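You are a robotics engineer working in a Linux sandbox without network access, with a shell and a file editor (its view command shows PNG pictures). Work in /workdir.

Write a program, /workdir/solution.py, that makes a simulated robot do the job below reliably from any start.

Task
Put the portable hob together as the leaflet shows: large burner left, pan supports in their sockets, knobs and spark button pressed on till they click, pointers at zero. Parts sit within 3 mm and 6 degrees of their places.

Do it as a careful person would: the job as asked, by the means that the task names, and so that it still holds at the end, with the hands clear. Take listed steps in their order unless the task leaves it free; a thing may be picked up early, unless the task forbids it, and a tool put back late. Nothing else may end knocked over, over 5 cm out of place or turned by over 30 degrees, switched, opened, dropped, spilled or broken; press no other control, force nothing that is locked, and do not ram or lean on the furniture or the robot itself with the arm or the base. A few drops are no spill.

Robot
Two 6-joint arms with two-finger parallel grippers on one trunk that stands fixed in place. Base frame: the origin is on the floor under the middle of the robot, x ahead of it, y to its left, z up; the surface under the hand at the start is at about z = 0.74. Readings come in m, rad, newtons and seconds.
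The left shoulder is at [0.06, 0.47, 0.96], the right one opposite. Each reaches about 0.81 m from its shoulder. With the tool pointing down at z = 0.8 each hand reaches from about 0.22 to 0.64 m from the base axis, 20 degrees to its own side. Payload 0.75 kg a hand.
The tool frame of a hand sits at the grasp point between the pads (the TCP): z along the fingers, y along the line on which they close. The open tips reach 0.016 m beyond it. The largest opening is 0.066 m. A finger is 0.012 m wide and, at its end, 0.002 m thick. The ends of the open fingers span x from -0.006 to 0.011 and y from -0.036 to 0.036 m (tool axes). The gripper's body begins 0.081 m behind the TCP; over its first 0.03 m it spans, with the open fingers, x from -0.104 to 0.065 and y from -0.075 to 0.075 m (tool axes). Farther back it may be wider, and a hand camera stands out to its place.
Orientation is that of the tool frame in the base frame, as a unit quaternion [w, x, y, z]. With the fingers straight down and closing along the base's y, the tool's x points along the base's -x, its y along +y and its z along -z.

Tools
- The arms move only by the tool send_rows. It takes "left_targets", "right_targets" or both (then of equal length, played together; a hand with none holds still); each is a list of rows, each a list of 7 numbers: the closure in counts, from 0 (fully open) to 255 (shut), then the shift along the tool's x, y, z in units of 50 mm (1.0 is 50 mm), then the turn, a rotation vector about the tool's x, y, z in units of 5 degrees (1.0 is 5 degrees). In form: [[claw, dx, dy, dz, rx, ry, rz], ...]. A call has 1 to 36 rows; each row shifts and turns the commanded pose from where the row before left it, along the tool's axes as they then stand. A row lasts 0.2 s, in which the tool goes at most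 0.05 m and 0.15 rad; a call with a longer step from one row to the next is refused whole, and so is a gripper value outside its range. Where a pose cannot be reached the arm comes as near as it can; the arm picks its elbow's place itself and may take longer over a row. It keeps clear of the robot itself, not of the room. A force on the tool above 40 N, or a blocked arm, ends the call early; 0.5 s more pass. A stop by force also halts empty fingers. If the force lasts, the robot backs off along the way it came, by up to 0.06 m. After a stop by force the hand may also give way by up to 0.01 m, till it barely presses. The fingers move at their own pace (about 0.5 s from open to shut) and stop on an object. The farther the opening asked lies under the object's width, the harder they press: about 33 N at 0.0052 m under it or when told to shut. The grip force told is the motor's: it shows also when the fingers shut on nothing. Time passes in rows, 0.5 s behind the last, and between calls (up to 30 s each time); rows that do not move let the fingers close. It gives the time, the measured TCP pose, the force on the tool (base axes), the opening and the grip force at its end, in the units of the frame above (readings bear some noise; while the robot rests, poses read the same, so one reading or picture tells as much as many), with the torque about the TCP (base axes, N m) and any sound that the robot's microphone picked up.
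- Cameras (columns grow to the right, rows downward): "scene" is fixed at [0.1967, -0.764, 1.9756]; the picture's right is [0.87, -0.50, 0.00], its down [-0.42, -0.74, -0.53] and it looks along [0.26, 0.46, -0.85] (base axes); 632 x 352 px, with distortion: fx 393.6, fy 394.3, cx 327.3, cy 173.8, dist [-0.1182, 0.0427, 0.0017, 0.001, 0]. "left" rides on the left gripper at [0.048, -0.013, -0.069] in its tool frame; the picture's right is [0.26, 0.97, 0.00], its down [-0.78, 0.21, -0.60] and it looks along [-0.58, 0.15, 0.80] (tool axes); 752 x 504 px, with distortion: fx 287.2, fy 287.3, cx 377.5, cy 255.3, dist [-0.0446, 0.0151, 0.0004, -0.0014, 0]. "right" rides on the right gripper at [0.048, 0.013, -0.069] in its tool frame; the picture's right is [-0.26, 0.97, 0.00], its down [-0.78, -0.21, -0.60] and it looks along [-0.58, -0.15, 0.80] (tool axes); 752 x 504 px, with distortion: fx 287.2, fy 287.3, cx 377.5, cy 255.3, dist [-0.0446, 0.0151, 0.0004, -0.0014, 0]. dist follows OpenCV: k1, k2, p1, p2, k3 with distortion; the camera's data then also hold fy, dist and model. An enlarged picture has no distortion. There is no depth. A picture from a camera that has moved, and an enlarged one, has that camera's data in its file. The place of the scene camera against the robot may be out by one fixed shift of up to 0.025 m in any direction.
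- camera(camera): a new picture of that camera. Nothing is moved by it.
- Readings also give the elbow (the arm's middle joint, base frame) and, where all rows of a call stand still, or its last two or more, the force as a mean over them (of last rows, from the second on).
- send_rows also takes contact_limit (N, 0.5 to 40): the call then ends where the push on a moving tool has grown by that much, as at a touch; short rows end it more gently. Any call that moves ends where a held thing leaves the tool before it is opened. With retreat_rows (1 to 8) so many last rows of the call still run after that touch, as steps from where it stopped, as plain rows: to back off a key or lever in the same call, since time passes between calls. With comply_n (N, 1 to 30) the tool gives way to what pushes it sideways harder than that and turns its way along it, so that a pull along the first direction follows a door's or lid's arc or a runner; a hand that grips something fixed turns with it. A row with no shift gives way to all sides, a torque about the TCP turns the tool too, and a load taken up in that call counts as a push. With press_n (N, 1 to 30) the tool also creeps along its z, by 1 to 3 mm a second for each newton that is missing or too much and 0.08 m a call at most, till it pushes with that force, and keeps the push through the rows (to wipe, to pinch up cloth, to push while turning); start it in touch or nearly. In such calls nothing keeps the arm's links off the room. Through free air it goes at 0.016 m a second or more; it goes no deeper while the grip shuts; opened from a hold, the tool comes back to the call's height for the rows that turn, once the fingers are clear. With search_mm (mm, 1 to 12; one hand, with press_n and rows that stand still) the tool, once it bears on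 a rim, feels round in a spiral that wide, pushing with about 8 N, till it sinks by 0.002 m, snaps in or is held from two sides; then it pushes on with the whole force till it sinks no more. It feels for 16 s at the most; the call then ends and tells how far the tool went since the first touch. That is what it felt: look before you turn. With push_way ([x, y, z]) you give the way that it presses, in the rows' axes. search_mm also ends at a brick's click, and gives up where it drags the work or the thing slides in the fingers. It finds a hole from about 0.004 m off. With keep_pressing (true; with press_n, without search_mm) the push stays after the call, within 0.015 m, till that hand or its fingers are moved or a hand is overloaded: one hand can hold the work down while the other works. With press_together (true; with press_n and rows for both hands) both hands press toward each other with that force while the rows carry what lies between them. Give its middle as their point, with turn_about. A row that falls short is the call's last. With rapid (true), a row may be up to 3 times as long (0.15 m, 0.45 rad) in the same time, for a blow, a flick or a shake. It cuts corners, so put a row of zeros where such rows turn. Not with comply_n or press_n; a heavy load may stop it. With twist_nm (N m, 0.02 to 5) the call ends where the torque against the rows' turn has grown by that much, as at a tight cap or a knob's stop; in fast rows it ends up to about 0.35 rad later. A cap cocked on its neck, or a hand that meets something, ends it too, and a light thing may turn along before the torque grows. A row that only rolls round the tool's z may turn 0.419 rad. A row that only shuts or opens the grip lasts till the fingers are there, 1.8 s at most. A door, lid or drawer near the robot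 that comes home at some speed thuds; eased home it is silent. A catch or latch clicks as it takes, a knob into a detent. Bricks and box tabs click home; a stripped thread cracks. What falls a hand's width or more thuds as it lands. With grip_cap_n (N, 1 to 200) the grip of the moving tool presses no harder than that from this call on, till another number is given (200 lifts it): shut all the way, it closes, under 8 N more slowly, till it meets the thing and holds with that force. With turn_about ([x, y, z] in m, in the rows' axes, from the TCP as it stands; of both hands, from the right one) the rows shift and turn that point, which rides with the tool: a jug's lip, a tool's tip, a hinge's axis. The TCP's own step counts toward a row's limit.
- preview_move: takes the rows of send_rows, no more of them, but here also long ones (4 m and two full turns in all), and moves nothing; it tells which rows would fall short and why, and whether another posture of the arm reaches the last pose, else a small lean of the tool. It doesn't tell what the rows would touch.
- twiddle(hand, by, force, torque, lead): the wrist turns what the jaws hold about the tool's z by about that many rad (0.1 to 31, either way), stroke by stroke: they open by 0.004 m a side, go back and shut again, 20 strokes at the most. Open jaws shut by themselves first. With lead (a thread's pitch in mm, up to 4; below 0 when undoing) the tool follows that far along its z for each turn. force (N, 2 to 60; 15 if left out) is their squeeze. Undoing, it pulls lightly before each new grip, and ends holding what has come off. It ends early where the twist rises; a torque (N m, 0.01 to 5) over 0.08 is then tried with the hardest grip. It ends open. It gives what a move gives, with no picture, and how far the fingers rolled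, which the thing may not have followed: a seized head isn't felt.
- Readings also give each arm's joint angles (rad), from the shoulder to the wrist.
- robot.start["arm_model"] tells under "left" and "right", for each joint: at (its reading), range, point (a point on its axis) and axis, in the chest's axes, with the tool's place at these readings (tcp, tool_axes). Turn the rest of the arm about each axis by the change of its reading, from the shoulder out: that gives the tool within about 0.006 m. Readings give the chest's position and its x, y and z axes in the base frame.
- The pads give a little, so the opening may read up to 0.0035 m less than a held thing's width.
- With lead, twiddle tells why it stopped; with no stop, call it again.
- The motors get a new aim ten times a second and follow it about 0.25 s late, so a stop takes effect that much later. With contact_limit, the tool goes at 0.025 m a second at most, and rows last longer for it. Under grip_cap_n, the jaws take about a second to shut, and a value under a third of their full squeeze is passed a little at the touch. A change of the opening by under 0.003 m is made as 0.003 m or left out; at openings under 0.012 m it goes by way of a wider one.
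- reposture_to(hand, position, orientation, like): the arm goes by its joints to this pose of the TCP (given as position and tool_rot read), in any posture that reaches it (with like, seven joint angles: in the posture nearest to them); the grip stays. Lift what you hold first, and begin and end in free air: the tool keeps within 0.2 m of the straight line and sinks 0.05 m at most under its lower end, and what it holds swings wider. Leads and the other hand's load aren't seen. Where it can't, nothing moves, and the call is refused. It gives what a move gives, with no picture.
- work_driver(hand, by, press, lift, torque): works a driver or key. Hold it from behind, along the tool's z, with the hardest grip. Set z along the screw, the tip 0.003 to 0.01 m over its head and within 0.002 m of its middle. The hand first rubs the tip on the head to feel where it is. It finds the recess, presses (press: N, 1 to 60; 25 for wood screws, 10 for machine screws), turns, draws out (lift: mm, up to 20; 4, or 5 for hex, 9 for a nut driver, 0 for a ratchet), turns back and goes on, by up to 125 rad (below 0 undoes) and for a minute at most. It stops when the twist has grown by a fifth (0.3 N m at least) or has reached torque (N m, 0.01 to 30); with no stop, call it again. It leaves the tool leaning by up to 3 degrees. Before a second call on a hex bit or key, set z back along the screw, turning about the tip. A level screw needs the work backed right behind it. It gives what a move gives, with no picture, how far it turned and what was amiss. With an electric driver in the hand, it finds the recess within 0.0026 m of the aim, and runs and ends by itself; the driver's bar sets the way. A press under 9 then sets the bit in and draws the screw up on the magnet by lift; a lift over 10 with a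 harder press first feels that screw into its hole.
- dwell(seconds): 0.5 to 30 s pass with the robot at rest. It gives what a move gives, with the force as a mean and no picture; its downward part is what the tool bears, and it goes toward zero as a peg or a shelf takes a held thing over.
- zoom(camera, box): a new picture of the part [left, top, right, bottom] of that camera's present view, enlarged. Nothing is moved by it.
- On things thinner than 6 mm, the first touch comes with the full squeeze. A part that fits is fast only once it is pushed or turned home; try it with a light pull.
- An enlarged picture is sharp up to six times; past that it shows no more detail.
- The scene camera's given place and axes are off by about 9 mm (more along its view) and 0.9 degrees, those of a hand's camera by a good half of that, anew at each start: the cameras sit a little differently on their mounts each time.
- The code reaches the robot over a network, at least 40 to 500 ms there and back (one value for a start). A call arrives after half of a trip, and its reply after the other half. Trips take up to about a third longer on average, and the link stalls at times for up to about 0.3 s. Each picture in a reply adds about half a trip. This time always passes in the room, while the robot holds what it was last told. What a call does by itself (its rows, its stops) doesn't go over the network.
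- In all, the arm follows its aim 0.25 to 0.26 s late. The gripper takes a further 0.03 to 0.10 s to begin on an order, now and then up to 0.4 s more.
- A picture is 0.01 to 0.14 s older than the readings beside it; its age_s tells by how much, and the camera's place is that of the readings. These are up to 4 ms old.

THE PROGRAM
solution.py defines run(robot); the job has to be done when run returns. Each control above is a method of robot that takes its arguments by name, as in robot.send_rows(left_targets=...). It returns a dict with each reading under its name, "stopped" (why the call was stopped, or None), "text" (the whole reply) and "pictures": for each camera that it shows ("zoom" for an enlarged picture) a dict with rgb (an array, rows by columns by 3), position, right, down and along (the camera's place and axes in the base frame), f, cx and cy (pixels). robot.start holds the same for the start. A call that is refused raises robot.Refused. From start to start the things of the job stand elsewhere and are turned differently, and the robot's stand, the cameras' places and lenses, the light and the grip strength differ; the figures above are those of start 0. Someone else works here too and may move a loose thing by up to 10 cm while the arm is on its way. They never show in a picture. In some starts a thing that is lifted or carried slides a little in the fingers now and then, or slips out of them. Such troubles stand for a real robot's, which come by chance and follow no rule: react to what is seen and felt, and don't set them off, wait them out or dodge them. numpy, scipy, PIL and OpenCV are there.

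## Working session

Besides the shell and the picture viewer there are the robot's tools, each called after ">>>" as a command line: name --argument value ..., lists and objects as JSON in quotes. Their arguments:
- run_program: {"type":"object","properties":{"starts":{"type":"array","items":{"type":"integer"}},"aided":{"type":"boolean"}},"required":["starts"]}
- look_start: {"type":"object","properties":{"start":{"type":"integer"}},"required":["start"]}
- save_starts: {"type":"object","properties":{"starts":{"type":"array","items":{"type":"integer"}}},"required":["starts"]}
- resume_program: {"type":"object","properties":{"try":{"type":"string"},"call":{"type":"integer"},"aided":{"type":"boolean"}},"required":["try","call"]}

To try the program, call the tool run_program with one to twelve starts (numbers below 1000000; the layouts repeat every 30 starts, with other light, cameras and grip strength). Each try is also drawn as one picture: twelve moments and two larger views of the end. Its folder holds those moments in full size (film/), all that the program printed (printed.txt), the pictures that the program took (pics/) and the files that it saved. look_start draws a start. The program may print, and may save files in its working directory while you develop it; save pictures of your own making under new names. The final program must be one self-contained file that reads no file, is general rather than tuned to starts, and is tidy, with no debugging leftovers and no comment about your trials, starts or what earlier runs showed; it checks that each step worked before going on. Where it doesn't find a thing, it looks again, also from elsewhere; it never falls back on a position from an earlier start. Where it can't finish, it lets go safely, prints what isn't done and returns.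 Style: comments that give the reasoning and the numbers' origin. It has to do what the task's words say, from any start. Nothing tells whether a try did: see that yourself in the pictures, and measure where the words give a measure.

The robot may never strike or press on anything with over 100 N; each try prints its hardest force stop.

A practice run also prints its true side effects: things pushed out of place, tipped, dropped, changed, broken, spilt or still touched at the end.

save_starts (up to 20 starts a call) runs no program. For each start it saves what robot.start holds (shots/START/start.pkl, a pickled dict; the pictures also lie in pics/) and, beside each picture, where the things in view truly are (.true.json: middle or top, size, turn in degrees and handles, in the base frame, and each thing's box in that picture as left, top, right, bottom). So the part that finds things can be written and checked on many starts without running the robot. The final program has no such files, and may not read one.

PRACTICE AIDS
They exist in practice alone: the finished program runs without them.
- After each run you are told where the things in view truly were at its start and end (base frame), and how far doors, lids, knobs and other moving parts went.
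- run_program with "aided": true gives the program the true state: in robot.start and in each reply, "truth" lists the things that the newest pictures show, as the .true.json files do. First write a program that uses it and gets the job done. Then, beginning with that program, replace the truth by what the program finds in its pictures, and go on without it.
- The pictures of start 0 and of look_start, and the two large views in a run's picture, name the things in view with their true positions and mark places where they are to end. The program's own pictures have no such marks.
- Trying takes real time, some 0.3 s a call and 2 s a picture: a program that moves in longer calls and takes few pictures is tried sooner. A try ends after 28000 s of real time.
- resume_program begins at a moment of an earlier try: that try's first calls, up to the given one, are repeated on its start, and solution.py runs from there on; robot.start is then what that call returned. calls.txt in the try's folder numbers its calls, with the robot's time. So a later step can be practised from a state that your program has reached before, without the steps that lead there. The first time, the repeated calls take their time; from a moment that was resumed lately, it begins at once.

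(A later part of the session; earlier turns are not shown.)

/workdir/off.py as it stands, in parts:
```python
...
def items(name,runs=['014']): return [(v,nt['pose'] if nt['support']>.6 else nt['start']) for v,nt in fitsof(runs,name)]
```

>>> run_program --starts '[124,125,126,127,128,129,130,131,132,133,134,135]'

```text
start 124: the program ran to its end; ended at 1039 s after 432 calls; force stops 0; side effects: none; picture: runs/032_start124/film.png
truly, at the start (base frame, m): portable hob middle [0.542, -0.109, 0.776], turned -88.0 degrees; drip liner middle [0.455, 0.279, 0.755], turned -81.0 degrees; large burner head middle [0.588, 0.173, 0.765], turned -81.0 degrees; large flame ring middle [0.567, -0.358, 0.756], turned -90.0 degrees; large burner cap middle [0.479, -0.358, 0.754], turned -90.0 degrees; pan support middle [0.442, -0.482, 0.779], turned -90.0 degrees; drip liner middle [0.613, 0.304, 0.755], turned -81.0 degrees; small burner head middle [0.672, 0.187, 0.765], turned -81.0 degrees; small flame ring middle [0.402, -0.358, 0.756], turned -90.0 degrees; small burner cap middle [0.649, -0.358, 0.754], turned -90.0 degrees; pan support middle [0.612, -0.482, 0.779], turned -90.0 degrees; hob knob middle [0.515, 0.157, 0.761], turned -56.0 degrees; hob knob middle [0.421, 0.142, 0.761], turned -121.0 degrees; spark button middle [0.462, 0.189, 0.757], turned -171.0 degrees; pan support board middle [0.527, -0.44, 0.744], turned -90.0 degrees; drip liner board middle [0.541, 0.247, 0.752], turned -81.0 degrees
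truly, at the end (base frame, m): portable hob middle [0.542, -0.109, 0.776], turned -88.0 degrees; drip liner middle [0.572, -0.197, 0.804], turned -33.0 degrees; large burner head middle [0.564, -0.018, 0.814], turned -58.0 degrees; large flame ring middle [0.565, -0.018, 0.833], turned -112.0 degrees; large burner cap middle [0.565, -0.018, 0.842], turned -147.0 degrees; pan support middle [0.571, -0.198, 0.828], turned 2.0 degrees; drip liner middle [0.564, -0.018, 0.804], turned -84.0 degrees; small burner head middle [0.571, -0.197, 0.814], turned -98.0 degrees; small flame ring middle [0.571, -0.198, 0.833], turned 173.0 degrees; small burner cap middle [0.571, -0.198, 0.842], turned -112.0 degrees; pan support middle [0.565, -0.017, 0.828], turned -88.0 degrees; hob knob middle [0.444, -0.022, 0.812], turned -88.0 degrees; hob knob middle [0.452, -0.202, 0.812], turned -88.0 degrees; spark button middle [0.448, -0.112, 0.808], turned -119.0 degrees; pan support board middle [0.527, -0.44, 0.744], turned -90.0 degrees; drip liner board middle [0.539, 0.248, 0.752], turned -81.0 degrees
left pan support: stopped in row 5 (right hand): the held thing left the tool; the commanded pose is now the measured one
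The hob is put together.

start 125: the program ran to its end; ended at 1110 s after 443 calls; force stops 0; side effects: none; picture: runs/032_start125/film.png
truly, at the start (base frame, m): portable hob middle [0.561, -0.109, 0.776], turned -90.0 degrees; drip liner middle [0.481, 0.301, 0.755], turned -96.0 degrees; large burner head middle [0.584, 0.165, 0.765], turned -96.0 degrees; large flame ring middle [0.568, -0.36, 0.756], turned -91.0 degrees; large burner cap middle [0.48, -0.359, 0.754], turned -91.0 degrees; pan support middle [0.441, -0.483, 0.779], turned -91.0 degrees; drip liner middle [0.641, 0.285, 0.755], turned -96.0 degrees; small burner head middle [0.668, 0.157, 0.765], turned -96.0 degrees; small flame ring middle [0.403, -0.358, 0.756], turned -91.0 degrees; small burner cap middle [0.65, -0.361, 0.754], turned -91.0 degrees; pan support middle [0.611, -0.485, 0.779], turned -91.0 degrees; hob knob middle [0.509, 0.168, 0.761], turned -71.0 degrees; hob knob middle [0.414, 0.177, 0.761], turned -136.0 degrees; spark button middle [0.465, 0.212, 0.757], turned 174.0 degrees; drip liner board middle [0.557, 0.248, 0.752], turned -96.0 degrees; pan support board middle [0.527, -0.442, 0.744], turned -91.0 degrees
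truly, at the end (base frame, m): portable hob middle [0.561, -0.109, 0.776], turned -90.0 degrees; drip liner middle [0.587, -0.198, 0.804], turned -51.0 degrees; large burner head middle [0.587, -0.019, 0.814], turned -57.0 degrees; pan support middle [0.586, -0.019, 0.828], turned -180.0 degrees; drip liner middle [0.587, -0.019, 0.804], turned -96.0 degrees; small burner head middle [0.586, -0.199, 0.814], turned -107.0 degrees; small flame ring middle [0.587, -0.199, 0.833], turned -7.0 degrees; small burner cap middle [0.587, -0.2, 0.842], turned -64.0 degrees; pan support middle [0.587, -0.2, 0.828], turned -90.0 degrees; hob knob middle [0.467, -0.02, 0.812], turned -90.0 degrees; hob knob middle [0.467, -0.2, 0.812], turned -89.0 degrees; spark button middle [0.467, -0.11, 0.808], turned 72.0 degrees; pan support board middle [0.527, -0.442, 0.744], turned -91.0 degrees; drip liner board middle [0.557, 0.248, 0.752], turned -95.0 degrees
small flame ring: stopped in row 6 (right hand): the held thing left the tool; the commanded pose is now the measured one
small burner cap: stopped in row 5 (right hand): the held thing left the tool; the commanded pose is now the measured one
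left pan support: stopped in row 6 (right hand): the held thing left the tool; the commanded pose is now the measured one
The hob is put together.

start 126: the program ran to its end; ended at 844 s after 390 calls; force stops 0; side effects: none; picture: runs/032_start126/film.png
truly, at the start (base frame, m): portable hob middle [0.558, -0.103, 0.776], turned -92.0 degrees; drip liner middle [0.467, 0.304, 0.755], turned -98.0 degrees; large burner head middle [0.564, 0.164, 0.765], turned -98.0 degrees; large flame ring middle [0.567, -0.358, 0.756], turned -90.0 degrees; large burner cap middle [0.479, -0.358, 0.754], turned -90.0 degrees; pan support middle [0.442, -0.482, 0.779], turned -90.0 degrees; drip liner middle [0.626, 0.282, 0.755], turned -98.0 degrees; small burner head middle [0.649, 0.153, 0.765], turned -98.0 degrees; small flame ring middle [0.402, -0.358, 0.756], turned -90.0 degrees; small burner cap middle [0.649, -0.358, 0.754], turned -90.0 degrees; pan support middle [0.612, -0.482, 0.779], turned -90.0 degrees; hob knob middle [0.489, 0.17, 0.761], turned -73.0 degrees; hob knob middle [0.395, 0.183, 0.761], turned -138.0 degrees; spark button middle [0.448, 0.216, 0.757], turned 172.0 degrees; drip liner board middle [0.541, 0.248, 0.752], turned -98.0 degrees
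truly, at the end (base frame, m): portable hob middle [0.558, -0.102, 0.776], turned -92.0 degrees; drip liner middle [0.581, -0.193, 0.804], turned -43.0 degrees; large burner head middle [0.587, -0.014, 0.814], turned -54.0 degrees; large flame ring middle [0.588, -0.013, 0.833], turned -117.0 degrees; large burner cap middle [0.588, -0.013, 0.842], turned -152.0 degrees; pan support middle [0.581, -0.193, 0.828], turned 178.0 degrees; drip liner middle [0.587, -0.014, 0.804], turned -93.0 degrees; small burner head middle [0.581, -0.194, 0.814], turned -144.0 degrees; small flame ring middle [0.581, -0.194, 0.833], turned 173.0 degrees; small burner cap middle [0.581, -0.194, 0.842], turned -86.0 degrees; pan support middle [0.588, -0.013, 0.828], turned -92.0 degrees; hob knob middle [0.462, -0.19, 0.812], turned -91.0 degrees; hob knob middle [0.467, -0.01, 0.812], turned -92.0 degrees; spark button middle [0.464, -0.1, 0.808], turned -131.0 degrees; pan support board middle [0.527, -0.44, 0.744], turned -90.0 degrees; drip liner board middle [0.541, 0.248, 0.752], turned -98.0 degrees
The hob is put together.

start 127: the program ran to its end; ended at 1497 s after 618 calls; force stops 0; side effects: none; picture: runs/032_start127/film.png
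truly, at the start (base frame, m): portable hob middle [0.52, -0.106, 0.776], turned -88.0 degrees; drip liner middle [0.478, 0.318, 0.755], turned -91.0 degrees; large burner head middle [0.59, 0.191, 0.765], turned -91.0 degrees; large flame ring middle [0.553, -0.362, 0.756], turned -92.0 degrees; large burner cap middle [0.465, -0.359, 0.754], turned -92.0 degrees; pan support middle [0.424, -0.482, 0.779], turned -92.0 degrees; drip liner middle [0.638, 0.315, 0.755], turned -91.0 degrees; small burner head middle [0.675, 0.189, 0.765], turned -91.0 degrees; small flame ring middle [0.388, -0.356, 0.756], turned -92.0 degrees; small burner cap middle [0.635, -0.364, 0.754], turned -92.0 degrees; pan support middle [0.594, -0.487, 0.779], turned -92.0 degrees; hob knob middle [0.515, 0.187, 0.761], turned -66.0 degrees; hob knob middle [0.42, 0.189, 0.761], turned -131.0 degrees; spark button middle [0.469, 0.228, 0.757], turned 179.0 degrees; drip liner board middle [0.557, 0.271, 0.752], turned -91.0 degrees; pan support board middle [0.51, -0.442, 0.744], turned -92.0 degrees
truly, at the end (base frame, m): portable hob middle [0.521, -0.106, 0.776], turned -88.0 degrees; drip liner middle [0.55, -0.195, 0.804], turned -50.0 degrees; large burner head middle [0.543, -0.015, 0.814], turned -124.0 degrees; large flame ring middle [0.543, -0.014, 0.833], turned -100.0 degrees; large burner cap middle [0.543, -0.014, 0.842], turned -135.0 degrees; pan support middle [0.55, -0.195, 0.828], turned 2.0 degrees; drip liner middle [0.543, -0.014, 0.804], turned -98.0 degrees; small burner head middle [0.55, -0.194, 0.814], turned -149.0 degrees; small flame ring middle [0.55, -0.194, 0.833], turned -175.0 degrees; small burner cap middle [0.55, -0.195, 0.842], turned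 -93.0 degrees; pan support middle [0.542, -0.014, 0.828], turned -88.0 degrees; hob knob middle [0.423, -0.02, 0.812], turned -88.0 degrees; hob knob middle [0.43, -0.2, 0.812], turned -87.0 degrees; spark button middle [0.427, -0.11, 0.808], turned -134.0 degrees; pan support board middle [0.51, -0.442, 0.744], turned -92.0 degrees; drip liner board middle [0.557, 0.271, 0.752], turned -91.0 degrees
right knob: it does not go in
right knob: it does not go in
The hob is put together.

start 128: the program ran to its end; ended at 833 s after 396 calls; force stops 0; side effects: none; picture: runs/032_start128/film.png
truly, at the start (base frame, m): portable hob middle [0.566, -0.105, 0.776], turned -90.0 degrees; drip liner middle [0.472, 0.287, 0.755], turned -91.0 degrees; large burner head middle [0.585, 0.16, 0.765], turned -91.0 degrees; large flame ring middle [0.544, -0.359, 0.756], turned -87.0 degrees; large burner cap middle [0.457, -0.363, 0.754], turned -87.0 degrees; pan support middle [0.425, -0.488, 0.779], turned -87.0 degrees; drip liner middle [0.632, 0.284, 0.755], turned -91.0 degrees; small burner head middle [0.67, 0.159, 0.765], turned -91.0 degrees; small flame ring middle [0.38, -0.366, 0.756], turned -87.0 degrees; small burner cap middle [0.626, -0.355, 0.754], turned -87.0 degrees; pan support middle [0.595, -0.481, 0.779], turned -87.0 degrees; hob knob middle [0.51, 0.156, 0.761], turned -66.0 degrees; hob knob middle [0.415, 0.158, 0.761], turned -131.0 degrees; spark button middle [0.463, 0.197, 0.757], turned 179.0 degrees; drip liner board middle [0.551, 0.241, 0.752], turned -91.0 degrees; pan support board middle [0.508, -0.442, 0.744], turned -87.0 degrees
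truly, at the end (base frame, m): portable hob middle [0.566, -0.105, 0.776], turned -90.0 degrees; drip liner middle [0.592, -0.015, 0.804], turned -54.0 degrees; large burner head middle [0.593, -0.015, 0.814], turned -58.0 degrees; large flame ring middle [0.593, -0.015, 0.833], turned -114.0 degrees; large burner cap middle [0.593, -0.015, 0.842], turned -143.0 degrees; pan support middle [0.592, -0.195, 0.828], turned 180.0 degrees; drip liner middle [0.591, -0.194, 0.804], turned -71.0 degrees; small burner head middle [0.591, -0.195, 0.814], turned -147.0 degrees; small flame ring middle [0.591, -0.195, 0.833], turned -3.0 degrees; small burner cap middle [0.591, -0.195, 0.842], turned -84.0 degrees; pan support middle [0.592, -0.015, 0.828], turned -90.0 degrees; hob knob middle [0.472, -0.015, 0.812], turned -90.0 degrees; hob knob middle [0.471, -0.195, 0.812], turned -90.0 degrees; spark button middle [0.472, -0.105, 0.808], turned -131.0 degrees; pan support board middle [0.508, -0.442, 0.744], turned -87.0 degrees; drip liner board middle [0.551, 0.241, 0.752], turned -91.0 degrees
The hob is put together.

start 129: the program ran to its end; ended at 989 s after 438 calls; force stops 0; side effects: none; picture: runs/032_start129/film.png
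truly, at the start (base frame, m): portable hob middle [0.572, -0.111, 0.776], turned -89.0 degrees; drip liner middle [0.454, 0.282, 0.755], turned -87.0 degrees; large burner head middle [0.576, 0.164, 0.765], turned -87.0 degrees; large flame ring middle [0.567, -0.358, 0.756], turned -90.0 degrees; large burner cap middle [0.479, -0.358, 0.754], turned -90.0 degrees; pan support middle [0.442, -0.482, 0.779], turned -90.0 degrees; drip liner middle [0.614, 0.291, 0.755], turned -87.0 degrees; small burner head middle [0.661, 0.169, 0.765], turned -87.0 degrees; small flame ring middle [0.402, -0.358, 0.756], turned -90.0 degrees; small burner cap middle [0.649, -0.358, 0.754], turned -90.0 degrees; pan support middle [0.612, -0.482, 0.779], turned -90.0 degrees; hob knob middle [0.501, 0.155, 0.761], turned -62.0 degrees; hob knob middle [0.407, 0.149, 0.761], turned -127.0 degrees; spark button middle [0.452, 0.192, 0.757], turned -177.0 degrees; drip liner board middle [0.537, 0.242, 0.752], turned -87.0 degrees
truly, at the end (base frame, m): portable hob middle [0.572, -0.111, 0.776], turned -89.0 degrees; drip liner middle [0.599, -0.201, 0.804], turned -146.0 degrees; large burner head middle [0.596, -0.021, 0.814], turned -55.0 degrees; large flame ring middle [0.596, -0.022, 0.833], turned -119.0 degrees; large burner cap middle [0.596, -0.021, 0.842], turned 150.0 degrees; pan support middle [0.6, -0.2, 0.828], turned -179.0 degrees; drip liner middle [0.596, -0.02, 0.804], turned -131.0 degrees; small burner head middle [0.599, -0.2, 0.814], turned -99.0 degrees; small flame ring middle [0.6, -0.201, 0.833], turned -4.0 degrees; small burner cap middle [0.6, -0.201, 0.842], turned -65.0 degrees; pan support middle [0.596, -0.02, 0.828], turned -89.0 degrees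; hob knob middle [0.48, -0.203, 0.812], turned -89.0 degrees; hob knob middle [0.476, -0.023, 0.812], turned -89.0 degrees; spark button middle [0.478, -0.113, 0.808], turned -118.0 degrees; pan support board middle [0.527, -0.44, 0.744], turned -90.0 degrees; drip liner board middle [0.537, 0.242, 0.752], turned -87.0 degrees
The hob is put together.

start 130: the program ran to its end; ended at 871 s after 392 calls; force stops 0; side effects: none; picture: runs/032_start130/film.png
truly, at the start (base frame, m): portable hob middle [0.547, -0.105, 0.776], turned -90.0 degrees; drip liner middle [0.449, 0.292, 0.755], turned -90.0 degrees; large burner head middle [0.565, 0.167, 0.765], turned -90.0 degrees; large flame ring middle [0.564, -0.354, 0.756], turned -90.0 degrees; large burner cap middle [0.476, -0.354, 0.754], turned -90.0 degrees; pan support middle [0.439, -0.478, 0.779], turned -90.0 degrees; drip liner middle [0.609, 0.292, 0.755], turned -90.0 degrees; small burner head middle [0.65, 0.167, 0.765], turned -90.0 degrees; small flame ring middle [0.399, -0.354, 0.756], turned -90.0 degrees; small burner cap middle [0.646, -0.355, 0.754], turned -90.0 degrees; pan support middle [0.609, -0.479, 0.779], turned -90.0 degrees; hob knob middle [0.49, 0.162, 0.761], turned -65.0 degrees; hob knob middle [0.395, 0.162, 0.761], turned -130.0 degrees; spark button middle [0.442, 0.202, 0.757], turned -180.0 degrees; pan support board middle [0.524, -0.436, 0.744], turned -90.0 degrees; drip liner board middle [0.53, 0.247, 0.752], turned -90.0 degrees
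truly, at the end (base frame, m): portable hob middle [0.547, -0.105, 0.776], turned -90.0 degrees; drip liner middle [0.574, -0.196, 0.804], turned -179.0 degrees; large burner head middle [0.573, -0.016, 0.814], turned -55.0 degrees; large flame ring middle [0.573, -0.016, 0.833], turned -109.0 degrees; large burner cap middle [0.574, -0.016, 0.842], turned -149.0 degrees; pan support middle [0.572, -0.195, 0.828], turned -180.0 degrees; drip liner middle [0.574, -0.015, 0.804], turned -123.0 degrees; small burner head middle [0.573, -0.195, 0.814], turned -110.0 degrees; small flame ring middle [0.573, -0.195, 0.833], turned -24.0 degrees; small burner cap middle [0.573, -0.195, 0.842], turned -59.0 degrees; pan support middle [0.574, -0.016, 0.828], turned -90.0 degrees; hob knob middle [0.453, -0.015, 0.812], turned -90.0 degrees; hob knob middle [0.453, -0.195, 0.812], turned -90.0 degrees; spark button middle [0.453, -0.105, 0.808], turned 81.0 degrees; pan support board middle [0.524, -0.436, 0.744], turned -90.0 degrees; drip liner board middle [0.529, 0.247, 0.752], turned -90.0 degrees
The hob is put together.

start 131: the program ran to its end; ended at 812 s after 392 calls; force stops 0; side effects: none; picture: runs/032_start131/film.png
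truly, at the start (base frame, m): portable hob middle [0.554, -0.102, 0.776], turned -90.0 degrees; drip liner middle [0.475, 0.327, 0.755], turned -98.0 degrees; large burner head middle [0.571, 0.186, 0.765], turned -98.0 degrees; large flame ring middle [0.57, -0.351, 0.756], turned -91.0 degrees; large burner cap middle [0.482, -0.349, 0.754], turned -91.0 degrees; pan support middle [0.442, -0.472, 0.779], turned -91.0 degrees; drip liner middle [0.634, 0.303, 0.755], turned -98.0 degrees; small burner head middle [0.655, 0.174, 0.765], turned -98.0 degrees; small flame ring middle [0.405, -0.347, 0.756], turned -91.0 degrees; small burner cap middle [0.652, -0.353, 0.754], turned -91.0 degrees; pan support middle [0.612, -0.476, 0.779], turned -91.0 degrees; hob knob middle [0.496, 0.192, 0.761], turned -73.0 degrees; hob knob middle [0.402, 0.206, 0.761], turned -138.0 degrees; spark button middle [0.455, 0.239, 0.757], turned 172.0 degrees; pan support board middle [0.528, -0.432, 0.744], turned -91.0 degrees; drip liner board middle [0.548, 0.27, 0.752], turned -98.0 degrees
truly, at the end (base frame, m): portable hob middle [0.554, -0.102, 0.776], turned -90.0 degrees; drip liner middle [0.581, -0.191, 0.804], turned -53.0 degrees; large burner head middle [0.58, -0.012, 0.814], turned -54.0 degrees; large flame ring middle [0.581, -0.012, 0.833], turned -111.0 degrees; large burner cap middle [0.581, -0.012, 0.842], turned -141.0 degrees; pan support middle [0.581, -0.192, 0.828], turned 180.0 degrees; drip liner middle [0.581, -0.012, 0.804], turned -105.0 degrees; small burner head middle [0.581, -0.191, 0.814], turned -158.0 degrees; small flame ring middle [0.581, -0.191, 0.833], turned 172.0 degrees; small burner cap middle [0.582, -0.191, 0.842],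 turned -64.0 degrees; pan support middle [0.581, -0.011, 0.828], turned -90.0 degrees; hob knob middle [0.46, -0.012, 0.812], turned -90.0 degrees; hob knob middle [0.461, -0.192, 0.812], turned -89.0 degrees; spark button middle [0.46, -0.102, 0.808], turned 65.0 degrees; pan support board middle [0.528, -0.432, 0.744], turned -91.0 degrees; drip liner board middle [0.548, 0.271, 0.752], turned -98.0 degrees
The hob is put together.

start 132: the program ran to its end; ended at 995 s after 420 calls; force stops 0; side effects: none; picture: runs/032_start132/film.png
truly, at the start (base frame, m): portable hob middle [0.547, -0.105, 0.776], turned -90.0 degrees; drip liner middle [0.484, 0.303, 0.755], turned -92.0 degrees; large burner head middle [0.594, 0.174, 0.765], turned -92.0 degrees; large flame ring middle [0.567, -0.358, 0.756], turned -90.0 degrees; large burner cap middle [0.479, -0.358, 0.754], turned -90.0 degrees; pan support middle [0.442, -0.482, 0.779], turned -90.0 degrees; drip liner middle [0.644, 0.297, 0.755], turned -92.0 degrees; small burner head middle [0.679, 0.17, 0.765], turned -92.0 degrees; small flame ring middle [0.402, -0.358, 0.756], turned -90.0 degrees; small burner cap middle [0.649, -0.358, 0.754], turned -90.0 degrees; pan support middle [0.612, -0.482, 0.779], turned -90.0 degrees; hob knob middle [0.519, 0.172, 0.761], turned -67.0 degrees; hob knob middle [0.424, 0.175, 0.761], turned -132.0 degrees; spark button middle [0.473, 0.214, 0.757], turned 178.0 degrees; drip liner board middle [0.563, 0.255, 0.752], turned -92.0 degrees; pan support board middle [0.527, -0.44, 0.744], turned -90.0 degrees
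truly, at the end (base frame, m): portable hob middle [0.547, -0.105, 0.776], turned -90.0 degrees; drip liner middle [0.574, -0.195, 0.804], turned -96.0 degrees; large burner head middle [0.573, -0.016, 0.814], turned -58.0 degrees; large flame ring middle [0.573, -0.016, 0.833], turned -116.0 degrees; large burner cap middle [0.574, -0.015, 0.842], turned -150.0 degrees; pan support middle [0.572, -0.196, 0.828], turned 0.0 degrees; drip liner middle [0.574, -0.016, 0.804], turned -92.0 degrees; small burner head middle [0.573, -0.195, 0.814], turned -143.0 degrees; small flame ring middle [0.573, -0.196, 0.833], turned -6.0 degrees; small burner cap middle [0.573, -0.196, 0.842], turned -78.0 degrees; pan support middle [0.574, -0.015, 0.828], turned -90.0 degrees; hob knob middle [0.453, -0.195, 0.812], turned -91.0 degrees; hob knob middle [0.453, -0.015, 0.812], turned -90.0 degrees; spark button middle [0.453, -0.105, 0.808], turned -136.0 degrees; pan support board middle [0.527, -0.44, 0.744], turned -90.0 degrees; drip liner board middle [0.563, 0.255, 0.752], turned -92.0 degrees
right drip liner: stopped in row 7 (right hand): the held thing left the tool; the commanded pose is now the measured one
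The hob is put together.

start 133: the program ran to its end; ended at 1102 s after 416 calls; force stops 0; side effects: none; picture: runs/032_start133/film.png
truly, at the start (base frame, m): portable hob middle [0.501, -0.152, 0.776], turned -92.0 degrees; drip liner middle [0.434, 0.258, 0.755], turned -93.0 degrees; large burner head middle [0.542, 0.128, 0.765], turned -93.0 degrees; large flame ring middle [0.517, -0.408, 0.756], turned -90.0 degrees; large burner cap middle [0.429, -0.408, 0.754], turned -90.0 degrees; pan support middle [0.392, -0.532, 0.779], turned -90.0 degrees; drip liner middle [0.593, 0.25, 0.755], turned -93.0 degrees; small burner head middle [0.627, 0.123, 0.765], turned -93.0 degrees; small flame ring middle [0.352, -0.408, 0.756], turned -90.0 degrees; small burner cap middle [0.599, -0.408, 0.754], turned -90.0 degrees; pan support middle [0.562, -0.532, 0.779], turned -90.0 degrees; hob knob middle [0.467, 0.126, 0.761], turned -68.0 degrees; hob knob middle [0.372, 0.131, 0.761], turned -133.0 degrees; spark button middle [0.422, 0.169, 0.757], turned 177.0 degrees; drip liner board middle [0.511, 0.209, 0.752], turned -93.0 degrees; pan support board middle [0.477, -0.49, 0.744], turned -90.0 degrees
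truly, at the end (base frame, m): portable hob middle [0.501, -0.152, 0.776], turned -92.0 degrees; drip liner middle [0.523, -0.243, 0.804], turned 165.0 degrees; large burner head middle [0.53, -0.063, 0.814], turned -60.0 degrees; large flame ring middle [0.53, -0.063, 0.833], turned -97.0 degrees; large burner cap middle [0.531, -0.063, 0.842], turned -153.0 degrees; pan support middle [0.523, -0.243, 0.828], turned -2.0 degrees; drip liner middle [0.53, -0.063, 0.804], turned -134.0 degrees; small burner head middle [0.524, -0.243, 0.814], turned -144.0 degrees; small flame ring middle [0.524, -0.243, 0.833], turned -152.0 degrees; small burner cap middle [0.525, -0.243, 0.842], turned -72.0 degrees; pan support middle [0.53, -0.063, 0.828], turned -92.0 degrees; hob knob middle [0.403, -0.238, 0.812], turned -92.0 degrees; hob knob middle [0.41, -0.058, 0.812], turned -92.0 degrees; spark button middle [0.407, -0.148, 0.808], turned -125.0 degrees; pan support board middle [0.477, -0.49, 0.744], turned -90.0 degrees; drip liner board middle [0.511, 0.209, 0.752], turned -93.0 degrees
left drip liner: stopped in row 5 (left hand): the held thing left the tool; the commanded pose is now the measured one
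The hob is put together.

start 134: the program ran to its end; ended at 971 s after 394 calls; force stops 0; side effects: none; picture: runs/032_start134/film.png
truly, at the start (base frame, m): portable hob middle [0.547, -0.105, 0.776], turned -90.0 degrees; drip liner middle [0.465, 0.276, 0.755], turned -84.0 degrees; large burner head middle [0.592, 0.164, 0.765], turned -84.0 degrees; large flame ring middle [0.577, -0.358, 0.756], turned -88.0 degrees; large burner cap middle [0.489, -0.361, 0.754], turned -88.0 degrees; pan support middle [0.456, -0.486, 0.779], turned -88.0 degrees; drip liner middle [0.624, 0.293, 0.755], turned -84.0 degrees; small burner head middle [0.677, 0.172, 0.765], turned -84.0 degrees; small flame ring middle [0.412, -0.363, 0.756], turned -88.0 degrees; small burner cap middle [0.659, -0.355, 0.754], turned -88.0 degrees; pan support middle [0.626, -0.48, 0.779], turned -88.0 degrees; hob knob middle [0.518, 0.151, 0.761], turned -59.0 degrees; hob knob middle [0.424, 0.141, 0.761], turned -124.0 degrees; spark button middle [0.467, 0.186, 0.757], turned -174.0 degrees; drip liner board middle [0.549, 0.24, 0.752], turned -84.0 degrees; pan support board middle [0.54, -0.441, 0.744], turned -88.0 degrees
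truly, at the end (base frame, m): portable hob middle [0.547, -0.105, 0.776], turned -90.0 degrees; drip liner middle [0.574, -0.195, 0.804], turned -179.0 degrees; large burner head middle [0.573, -0.016, 0.814], turned -55.0 degrees; large flame ring middle [0.574, -0.015, 0.833], turned -113.0 degrees; large burner cap middle [0.574, -0.015, 0.842], turned -145.0 degrees; pan support middle [0.573, -0.195, 0.828], turned 0.0 degrees; drip liner middle [0.572, -0.016, 0.804], turned -124.0 degrees; small burner head middle [0.573, -0.195, 0.814], turned -139.0 degrees; small flame ring middle [0.573, -0.195, 0.833], turned -33.0 degrees; small burner cap middle [0.572, -0.196, 0.842], turned -62.0 degrees; pan support middle [0.573, -0.015, 0.828], turned -90.0 degrees; hob knob middle [0.453, -0.195, 0.812], turned -90.0 degrees; hob knob middle [0.453, -0.015, 0.812], turned -90.0 degrees; spark button middle [0.453, -0.105, 0.808], turned -128.0 degrees; pan support board middle [0.54, -0.441, 0.744], turned -88.0 degrees; drip liner board middle [0.549, 0.24, 0.752], turned -84.0 degrees
The hob is put together.

start 135: the program ran to its end; ended at 1135 s after 501 calls; force stops 0; side effects: none; picture: runs/032_start135/film.png
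truly, at the start (base frame, m): portable hob middle [0.531, -0.099, 0.776], turned -91.0 degrees; drip liner middle [0.493, 0.323, 0.755], turned -96.0 degrees; large burner head middle [0.593, 0.186, 0.765], turned -96.0 degrees; large flame ring middle [0.564, -0.358, 0.756], turned -91.0 degrees; large burner cap middle [0.476, -0.357, 0.754], turned -91.0 degrees; pan support middle [0.437, -0.48, 0.779], turned -91.0 degrees; drip liner middle [0.652, 0.306, 0.755], turned -96.0 degrees; small burner head middle [0.678, 0.177, 0.765], turned -96.0 degrees; small flame ring middle [0.399, -0.355, 0.756], turned -91.0 degrees; small burner cap middle [0.646, -0.36, 0.754], turned -91.0 degrees; pan support middle [0.607, -0.483, 0.779], turned -91.0 degrees; hob knob middle [0.518, 0.19, 0.761], turned -71.0 degrees; hob knob middle [0.424, 0.2, 0.761], turned -136.0 degrees; drip liner board middle [0.568, 0.27, 0.752], turned -96.0 degrees; pan support board middle [0.523, -0.44, 0.744], turned -91.0 degrees
truly, at the end (base frame, m): portable hob middle [0.531, -0.099, 0.776], turned -91.0 degrees; drip liner middle [0.555, -0.189, 0.804], turned -52.0 degrees; large burner head middle [0.559, -0.009, 0.814], turned -134.0 degrees; large flame ring middle [0.559, -0.009, 0.833], turned -113.0 degrees; large burner cap middle [0.56, -0.008, 0.842], turned -125.0 degrees; pan support middle [0.554, -0.19, 0.828], turned -1.0 degrees; drip liner middle [0.559, -0.011, 0.804], turned -111.0 degrees; small burner head middle [0.554, -0.19, 0.814], turned -114.0 degrees; small flame ring middle [0.554, -0.19, 0.833], turned 178.0 degrees; small burner cap middle [0.554, -0.19, 0.842], turned -57.0 degrees; pan support middle [0.559, -0.01, 0.828], turned -91.0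 degrees; hob knob middle [0.435, -0.187, 0.812], turned -92.0 degrees; hob knob middle [0.439, -0.007, 0.812], turned -91.0 degrees; spark button middle [0.437, -0.097, 0.808], turned -138.0 degrees; pan support board middle [0.523, -0.44, 0.744], turned -91.0 degrees; drip liner board middle [0.567, 0.27, 0.752], turned -96.0 degrees
right drip liner: stopped in row 5 (left hand): the held thing left the tool; the commanded pose is now the measured one
right drip liner: it is not where it was expected
left drip liner: stopped in row 8 (left hand): the held thing left the tool; the commanded pose is now the measured one
small burner cap: stopped in row 6 (right hand): the held thing left the tool; the commanded pose is now the measured one
right pan support: stopped in row 6 (right hand): the held thing left the tool; the commanded pose is now the measured one
The hob is put together.
```

```bash
cd /workdir && cat endpics.py && ls runs/032_start125 runs/032_start125/film && cat judge.py | head -40 && ls runs/032_start125/pics | tail -12
```

```text
import sys,glob,cv2,numpy as np
rows=[]
for r in sys.argv[1:]:
    fs=sorted(glob.glob('/workdir/runs/%s/pics/*_zoom.png'%r),key=lambda f:int(f.split('/')[-1].split('_')[0])); ims=[]
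    for f in (fs[-7],fs[-6],fs[-5],fs[-3]):
        im=cv2.resize(cv2.imread(f),None,fx=.5,fy=.5,interpolation=cv2.INTER_AREA); im=(255*(im/255.)**.8).astype(np.uint8); cv2.putText(im,r[-3:]+'/'+f.split('/')[-1][:3],(4,16),0,.5,(0,255,255),1,cv2.LINE_AA); ims.append(im)
    rows.append(np.hstack(ims))
cv2.imwrite('/workdir/v/m.png',np.vstack(rows))
runs/032_start125:
calls.txt
film
film.png
pics
printed.txt
solution.py

runs/032_start125/film:
00_0s.png
01_29s.png
02_83s.png
03_125s.png
04_181s.png
05_254s.png
06_315s.png
07_444s.png
08_575s.png
09_743s.png
10_1020s.png
11_1110s.png
"""python judge.py RUN : true end state of aided runs against the task's limits (independent of the program's seats)"""
import sys,re
from ds import *
PLACES={'drip liner':[(0,90,804),(0,-90,804)],'large burner head':[(0,90,814)],'small burner head':[(0,-90,814)],'large flame ring':[(0,90,833)],'small flame ring':[(0,-90,833)],
 'large burner cap':[(0,90,842)],'small burner cap':[(0,-90,842)],'pan support':[(0,90,828),(0,-90,828)],'hob knob':[(-120,90,812),(-120,-90,812)],'spark button':[(-120,0,807.5)]}
def verdict(things,H,hobyaw):
    out=[]; good=True
    for name,places in PLACES.items():
        for x,y,z in places:
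            c=[(norm(apply(inv(H),np.array(t['centre'])*1e3)[:2]-[x,y]),i) for i,t in enumerate(things) if t['name']==name]
            if not c: out.append('!!'+name[:9]); good=False; continue
            d,i=min(c); t=things[i]; dz=t['centre'][2]*1e3-z; yaw=wrap(t['yaw']-hobyaw,90) if 'support' in name else wrap(t['yaw']-hobyaw,360) if 'knob' in name else 0
            ok=np.hypot(d,dz)<3 and abs(yaw)<6 and t.get('tilt',0)<6; good&=ok
            out.append('%s%s %.1f%s%s'%('' if ok else '!!',''.join(w[0] for w in name.split()),d,'/z%+.0f'%dz if abs(dz)>1.1 else '','/y%d'%yaw if abs(yaw)>1 else ''))
    return ('OK   ' if good else 'FAIL ')+' '.join(out)
if __name__=='__main__':
  for d in sorted(glob.glob('/workdir/runs/'+sys.argv[1]+'*'),key=lambda d:int(re.findall(r'start(\d+)',d)[0])):
    L=Log(d); TH=true_hobs(L); H=TH[max(TH)]; things=[]
    for l in L.log[::-1]:
        if l[1]=='zoom':
            for t in l[3].get('truth') or []:
                if t['name'] in PLACES and over_hob(apply(inv(H),np.array(t['centre'])*1e3)) and sum(u['name']==t['name'] for u in things)<len(PLACES[t['name']]) and not any(u['name']==t['name'] and norm(np.subtract(u['centre'],t['centre']))<.06 for u in things): things.append(t)
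    print(os.path.basename(d),verdict(things,H,yaw_of(H)/DEG-90))
481_zoom.json
481_zoom.png
483_zoom.json
483_zoom.png
485_zoom.json
485_zoom.png
487_zoom.json
487_zoom.png
489_zoom.json
489_zoom.png
491_zoom.json
491_zoom.png
```

View /workdir/runs/032_start125/film.png

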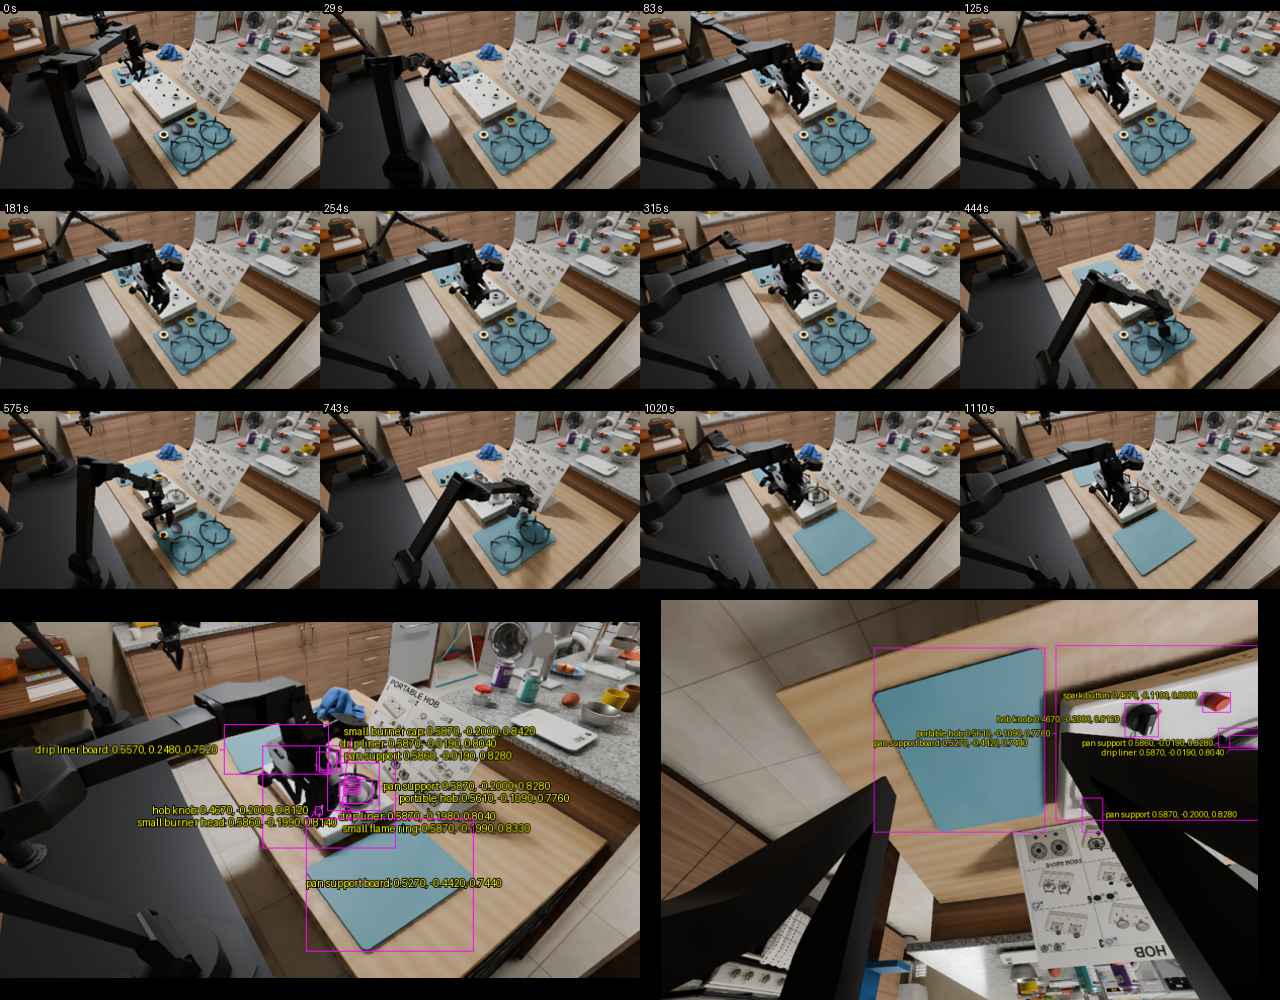

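```bash
cd /workdir && python - <<'E'
import glob,cv2,numpy as np
fs=sorted(glob.glob('/workdir/runs/032_start125/pics/*_zoom.png'),key=lambda f:int(f.split('/')[-1].split('_')[0]))
ims=[]
for f in fs[-8:-2]:
    im=cv2.imread(f); im=(255*(im/255.)**.75).astype(np.uint8); im=cv2.resize(im,(600,402),interpolation=cv2.INTER_AREA); cv2.putText(im,f.split('/')[-1],(4,16),0,.5,(0,255,255),1,cv2.LINE_AA); ims.append(im)
cv2.imwrite('/workdir/v/m.png',np.vstack([np.hstack(ims[i:i+2]) for i in (0,2,4)]))
E
cat > fin32.py <<'E'
import re,numpy as np
T={
124:"hob .542 -.109 -88|liner .572 -.197 .804|lhead .564 -.018 .814|lring .565 -.018 .833|lcap .565 -.018 .842|sup .571 -.198 .828 2|liner .564 -.018 .804|shead .571 -.197 .814|sring .571 -.198 .833|scap .571 -.198 .842|sup .565 -.017 .828 -88|knob .444 -.022 .812 -88|knob .452 -.202 .812 -88|but .448 -.112 .808",
125:"hob .561 -.109 -90|liner .587 -.198 .804|lhead .587 -.019 .814|sup .586 -.019 .828 -180|liner .587 -.019 .804|shead .586 -.199 .814|sring .587 -.199 .833|scap .587 -.2 .842|sup .587 -.2 .828 -90|knob .467 -.02 .812 -90|knob .467 -.2 .812 -89|but .467 -.11 .808",
126:"hob .558 -.102 -92|liner .581 -.193 .804|lhead .587 -.014 .814|lring .588 -.013 .833|lcap .588 -.013 .842|sup .581 -.193 .828 178|liner .587 -.014 .804|shead .581 -.194 .814|sring .581 -.194 .833|scap .581 -.194 .842|sup .588 -.013 .828 -92|knob .462 -.19 .812 -91|knob .467 -.01 .812 -92|but .464 -.1 .808",
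127:"hob .521 -.106 -88|liner .55 -.195 .804|lhead .543 -.015 .814|lring .543 -.014 .833|lcap .543 -.014 .842|sup .55 -.195 .828 2|liner .543 -.014 .804|shead .55 -.194 .814|sring .55 -.194 .833|scap .55 -.195 .842|sup .542 -.014 .828 -88|knob .423 -.02 .812 -88|knob .43 -.2 .812 -87|but .427 -.11 .808",
128:"hob .566 -.105 -90|liner .592 -.015 .804|lhead .593 -.015 .814|lring .593 -.015 .833|lcap .593 -.015 .842|sup .592 -.195 .828 180|liner .591 -.194 .804|shead .591 -.195 .814|sring .591 -.195 .833|scap .591 -.195 .842|sup .592 -.015 .828 -90|knob .472 -.015 .812 -90|knob .471 -.195 .812 -90|but .472 -.105 .808",
129:"hob .572 -.111 -89|liner .599 -.201 .804|lhead .596 -.021 .814|lring .596 -.022 .833|lcap .596 -.021 .842|sup .6 -.2 .828 -179|liner .596 -.02 .804|shead .599 -.2 .814|sring .6 -.201 .833|scap .6 -.201 .842|sup .596 -.02 .828 -89|knob .48 -.203 .812 -89|knob .476 -.023 .812 -89|but .478 -.113 .808",
130:"hob .547 -.105 -90|liner .574 -.196 .804|lhead .573 -.016 .814|lring .573 -.016 .833|lcap .574 -.016 .842|sup .572 -.195 .828 -180|liner .574 -.015 .804|shead .573 -.195 .814|sring .573 -.195 .833|scap .573 -.195 .842|sup .574 -.016 .828 -90|knob .453 -.015 .812 -90|knob .453 -.195 .812 -90|but .453 -.105 .808",
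131:"hob .554 -.102 -90|liner .581 -.191 .804|lhead .58 -.012 .814|lring .581 -.012 .833|lcap .581 -.012 .842|sup .581 -.192 .828 180|liner .581 -.012 .804|shead .581 -.191 .814|sring .581 -.191 .833|scap .582 -.191 .842|sup .581 -.011 .828 -90|knob .46 -.012 .812 -90|knob .461 -.192 .812 -89|but .46 -.102 .808",
132:"hob .547 -.105 -90|liner .574 -.195 .804|lhead .573 -.016 .814|lring .573 -.016 .833|lcap .574 -.015 .842|sup .572 -.196 .828 0|liner .574 -.016 .804|shead .573 -.195 .814|sring .573 -.196 .833|scap .573 -.196 .842|sup .574 -.015 .828 -90|knob .453 -.195 .812 -91|knob .453 -.015 .812 -90|but .453 -.105 .808",
133:"hob .501 -.152 -92|liner .523 -.243 .804|lhead .53 -.063 .814|lring .53 -.063 .833|lcap .531 -.063 .842|sup .523 -.243 .828 -2|liner .53 -.063 .804|shead .524 -.243 .814|sring .524 -.243 .833|scap .525 -.243 .842|sup .53 -.063 .828 -92|knob .403 -.238 .812 -92|knob .41 -.058 .812 -92|but .407 -.148 .808",
134:"hob .547 -.105 -90|liner .574 -.195 .804|lhead .573 -.016 .814|lring .574 -.015 .833|lcap .574 -.015 .842|sup .573 -.195 .828 0|liner .572 -.016 .804|shead .573 -.195 .814|sring .573 -.195 .833|scap .572 -.196 .842|sup .573 -.015 .828 -90|knob .453 -.195 .812 -90|knob .453 -.015 .812 -90|but .453 -.105 .808",
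135:"hob .531 -.099 -91|liner .555 -.189 .804|lhead .559 -.009 .814|lring .559 -.009 .833|lcap .56 -.008 .842|sup .554 -.19 .828 -1|liner .559 -.011 .804|shead .554 -.19 .814|sring .554 -.19 .833|scap .554 -.19 .842|sup .559 -.01 .828 -91|knob .435 -.187 .812 -92|knob .439 -.007 .812 -91|but .437 -.097 .808"}
P=dict(liner=([90,-90],26,804),lhead=([90],26,814),shead=([-90],26,814),lring=([90],26,833),sring=([-90],26,833),lcap=([90],26,842),scap=([-90],26,842),sup=([90,-90],26,828),knob=([90,-90],-94,812),but=([0],-94,808))
for s,t in T.items():
    it=[x.split() for x in t.split('|')]; hx,hy,ha=map(float,it[0][1:]); R=np.exp(1j*np.radians(ha+90)); w=wz=wa=0
    for n,*v in it[1:]:
        v=list(map(float,v)); p=1e3*complex(v[0]-hx,v[1]-hy)/R; ys,x,z=P[n]
        w=max(w,min(abs(p-complex(x,y)) for y in ys)); wz=max(wz,abs(v[2]*1e3-z))
        if len(v)>3: per=90 if n=='sup' else 360; wa=max(wa,abs((v[3]-ha+per/2)%per-per/2))
    print(s,len(it)-1,'parts listed; worst aside %.1f mm, height %.1f mm, turn %.0f deg'%(w,wz,wa))
E
python fin32.py
```

```text
124 13 parts listed; worst aside 1.4 mm, height 0.0 mm, turn 0 deg
125 11 parts listed; worst aside 1.0 mm, height 0.0 mm, turn 1 deg
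126 13 parts listed; worst aside 1.7 mm, height 0.0 mm, turn 1 deg
127 13 parts listed; worst aside 2.2 mm, height 0.0 mm, turn 1 deg
128 13 parts listed; worst aside 1.4 mm, height 0.0 mm, turn 0 deg
129 13 parts listed; worst aside 1.5 mm, height 0.0 mm, turn 0 deg
130 13 parts listed; worst aside 1.4 mm, height 0.0 mm, turn 0 deg
131 13 parts listed; worst aside 2.2 mm, height 0.0 mm, turn 1 deg
132 13 parts listed; worst aside 1.4 mm, height 0.0 mm, turn 1 deg
133 13 parts listed; worst aside 1.2 mm, height 0.0 mm, turn 0 deg
134 13 parts listed; worst aside 1.4 mm, height 0.0 mm, turn 0 deg
135 13 parts listed; worst aside 2.1 mm, height 0.0 mm, turn 1 deg
```

View /workdir/v/m.png

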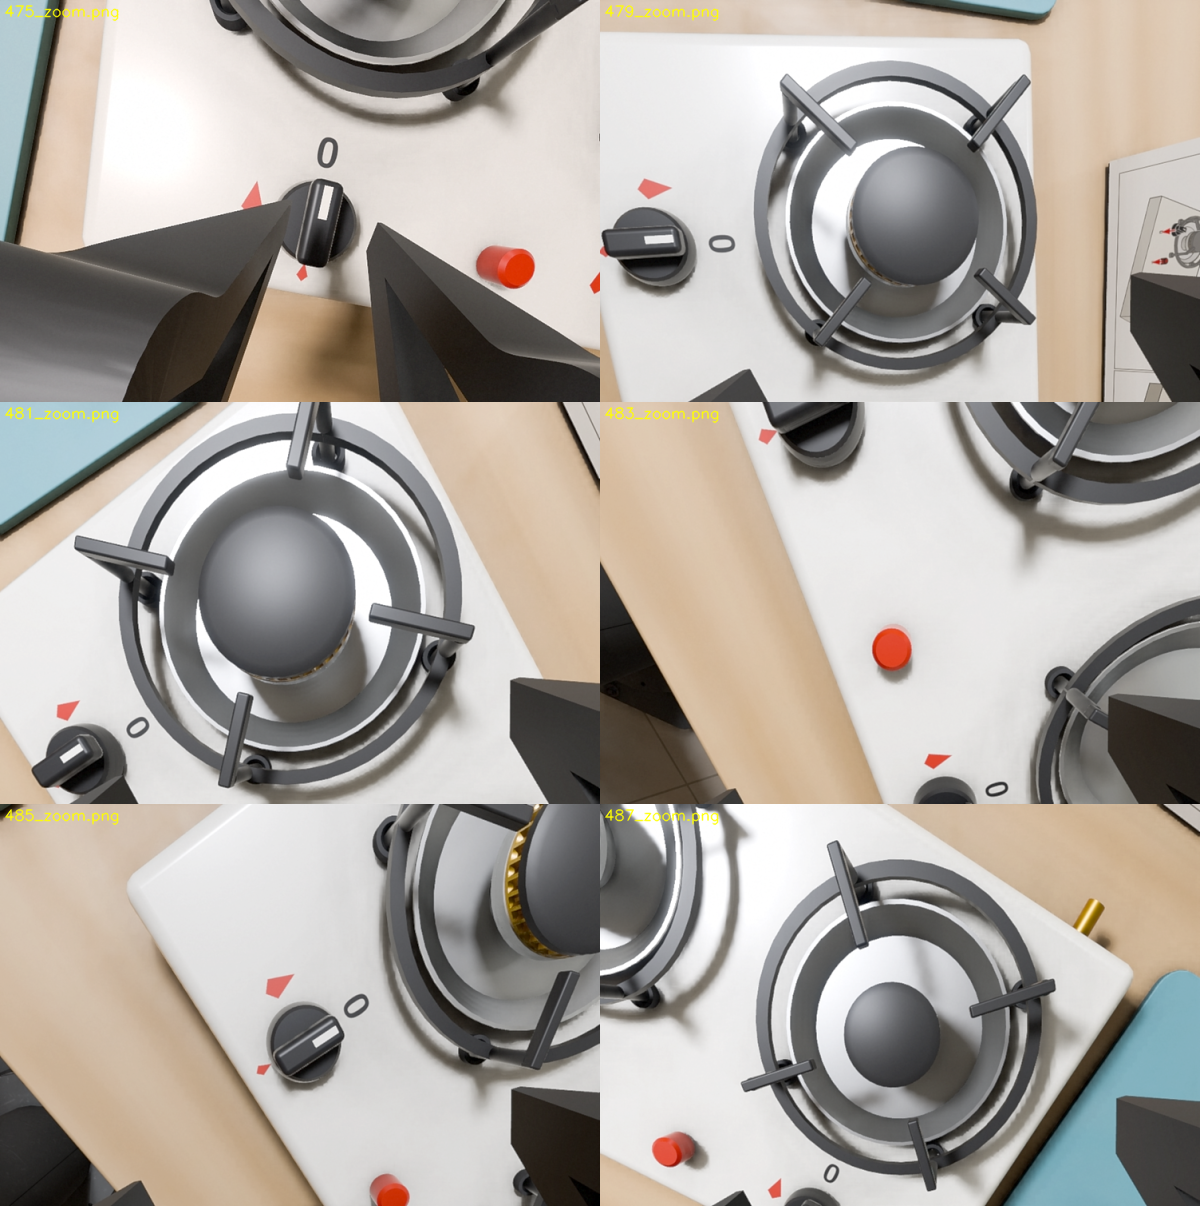

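```bash
cd /workdir && md5sum solution.py solution_032.py runs/032_start125/solution.py && for d in runs/032_start*; do echo "$d: $(grep -c 'left the tool' $d/printed.txt) slips, $(wc -l < $d/printed.txt) lines"; done; head -5 runs/032_start127/calls.txt; grep -ic "snap" runs/032_start*/calls.txt
```

```text
28e3f4faded2abaa463261efb7863961  solution.py
28e3f4faded2abaa463261efb7863961  solution_032.py
28e3f4faded2abaa463261efb7863961  runs/032_start125/solution.py
runs/032_start124: 1 slips, 2 lines
runs/032_start125: 3 slips, 4 lines
runs/032_start126: 0 slips, 1 lines
runs/032_start127: 0 slips, 3 lines
runs/032_start128: 0 slips, 1 lines
runs/032_start129: 0 slips, 1 lines
runs/032_start130: 0 slips, 1 lines
runs/032_start131: 0 slips, 1 lines
runs/032_start132: 1 slips, 2 lines
runs/032_start133: 1 slips, 2 lines
runs/032_start134: 0 slips, 1 lines
runs/032_start135: 4 slips, 6 lines
1 1.0 s reposture_to
2 2.2 s reposture_to
3 5.6 s send_rows
4 8.6 s send_rows
5 9.1 s zoom
runs/032_start124/calls.txt:0
runs/032_start125/calls.txt:0
runs/032_start126/calls.txt:0
runs/032_start127/calls.txt:0
runs/032_start128/calls.txt:0
runs/032_start129/calls.txt:0
runs/032_start130/calls.txt:0
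runs/032_start131/calls.txt:0
runs/032_start132/calls.txt:0
runs/032_start133/calls.txt:0
runs/032_start134/calls.txt:0
runs/032_start135/calls.txt:0
```

```bash
cd /workdir && cat zseq.py; ls runs/032_start127/pics/*_zoom.png | sed 's/.*\///; s/_zoom.png//' | sort -n | tr '\n' ' ' | cut -c500-1500; echo; ls runs/032_start127/film
```

```text
"""python seq.py RUN cols scale a b [step]: the zoom pictures with call numbers a..b"""
import sys,glob,cv2,numpy as np
r,cols,k,a,b=sys.argv[1],int(sys.argv[2]),float(sys.argv[3]),int(sys.argv[4]),int(sys.argv[5])
fs=sorted(glob.glob('/workdir/runs/%s/pics/*_zoom.png'%r),key=lambda f:int(f.split('/')[-1].split('_')[0]))
cs=[l.split() for l in open('/workdir/runs/%s/calls.txt'%r) if 'zoom' in l]; ims=[]
for c,f in zip(cs,fs):
    if a<=int(c[0])<=b:
        im=cv2.resize(cv2.imread(f),(int(752*k),int(504*k)),interpolation=cv2.INTER_AREA); im=(255*(im/255.)**.8).astype(np.uint8); cv2.putText(im,c[0]+' '+c[1]+'s',(4,16),0,.5,(0,255,255),1,cv2.LINE_AA); ims.append(im)
ims+=[ims[0]*0]*(-len(ims)%cols)
cv2.imwrite('/workdir/v/m.png',np.vstack([np.hstack(ims[i:i+cols]) for i in range(0,len(ims),cols)]))
 380 382 384 386 388 391 393 395 398 400 402 405 407 409 411 414 416 418 420 422 424 428 430 432 434 437 439 441 443 454 456 458 460 462 467 469 474 476 478 480 483 485 487 489 491 493 496 499 501 503 506 508 510 512 515 517 519 521 524 526 528 530 541 543 545 547 549 554 556 561 563 565 567 570 572 574 576 578 580 583 585 588 590 593 595 597 599 601 603 608 611 613 618 621 623 625 627 632 635 637 642 644 646 648 650 656 660 662 664 666 668 670 672 

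00_0s.png
01_53s.png
02_112s.png
03_184s.png
04_263s.png
05_368s.png
06_467s.png
07_656s.png
08_899s.png
09_1109s.png
10_1313s.png
11_1497s.png
```

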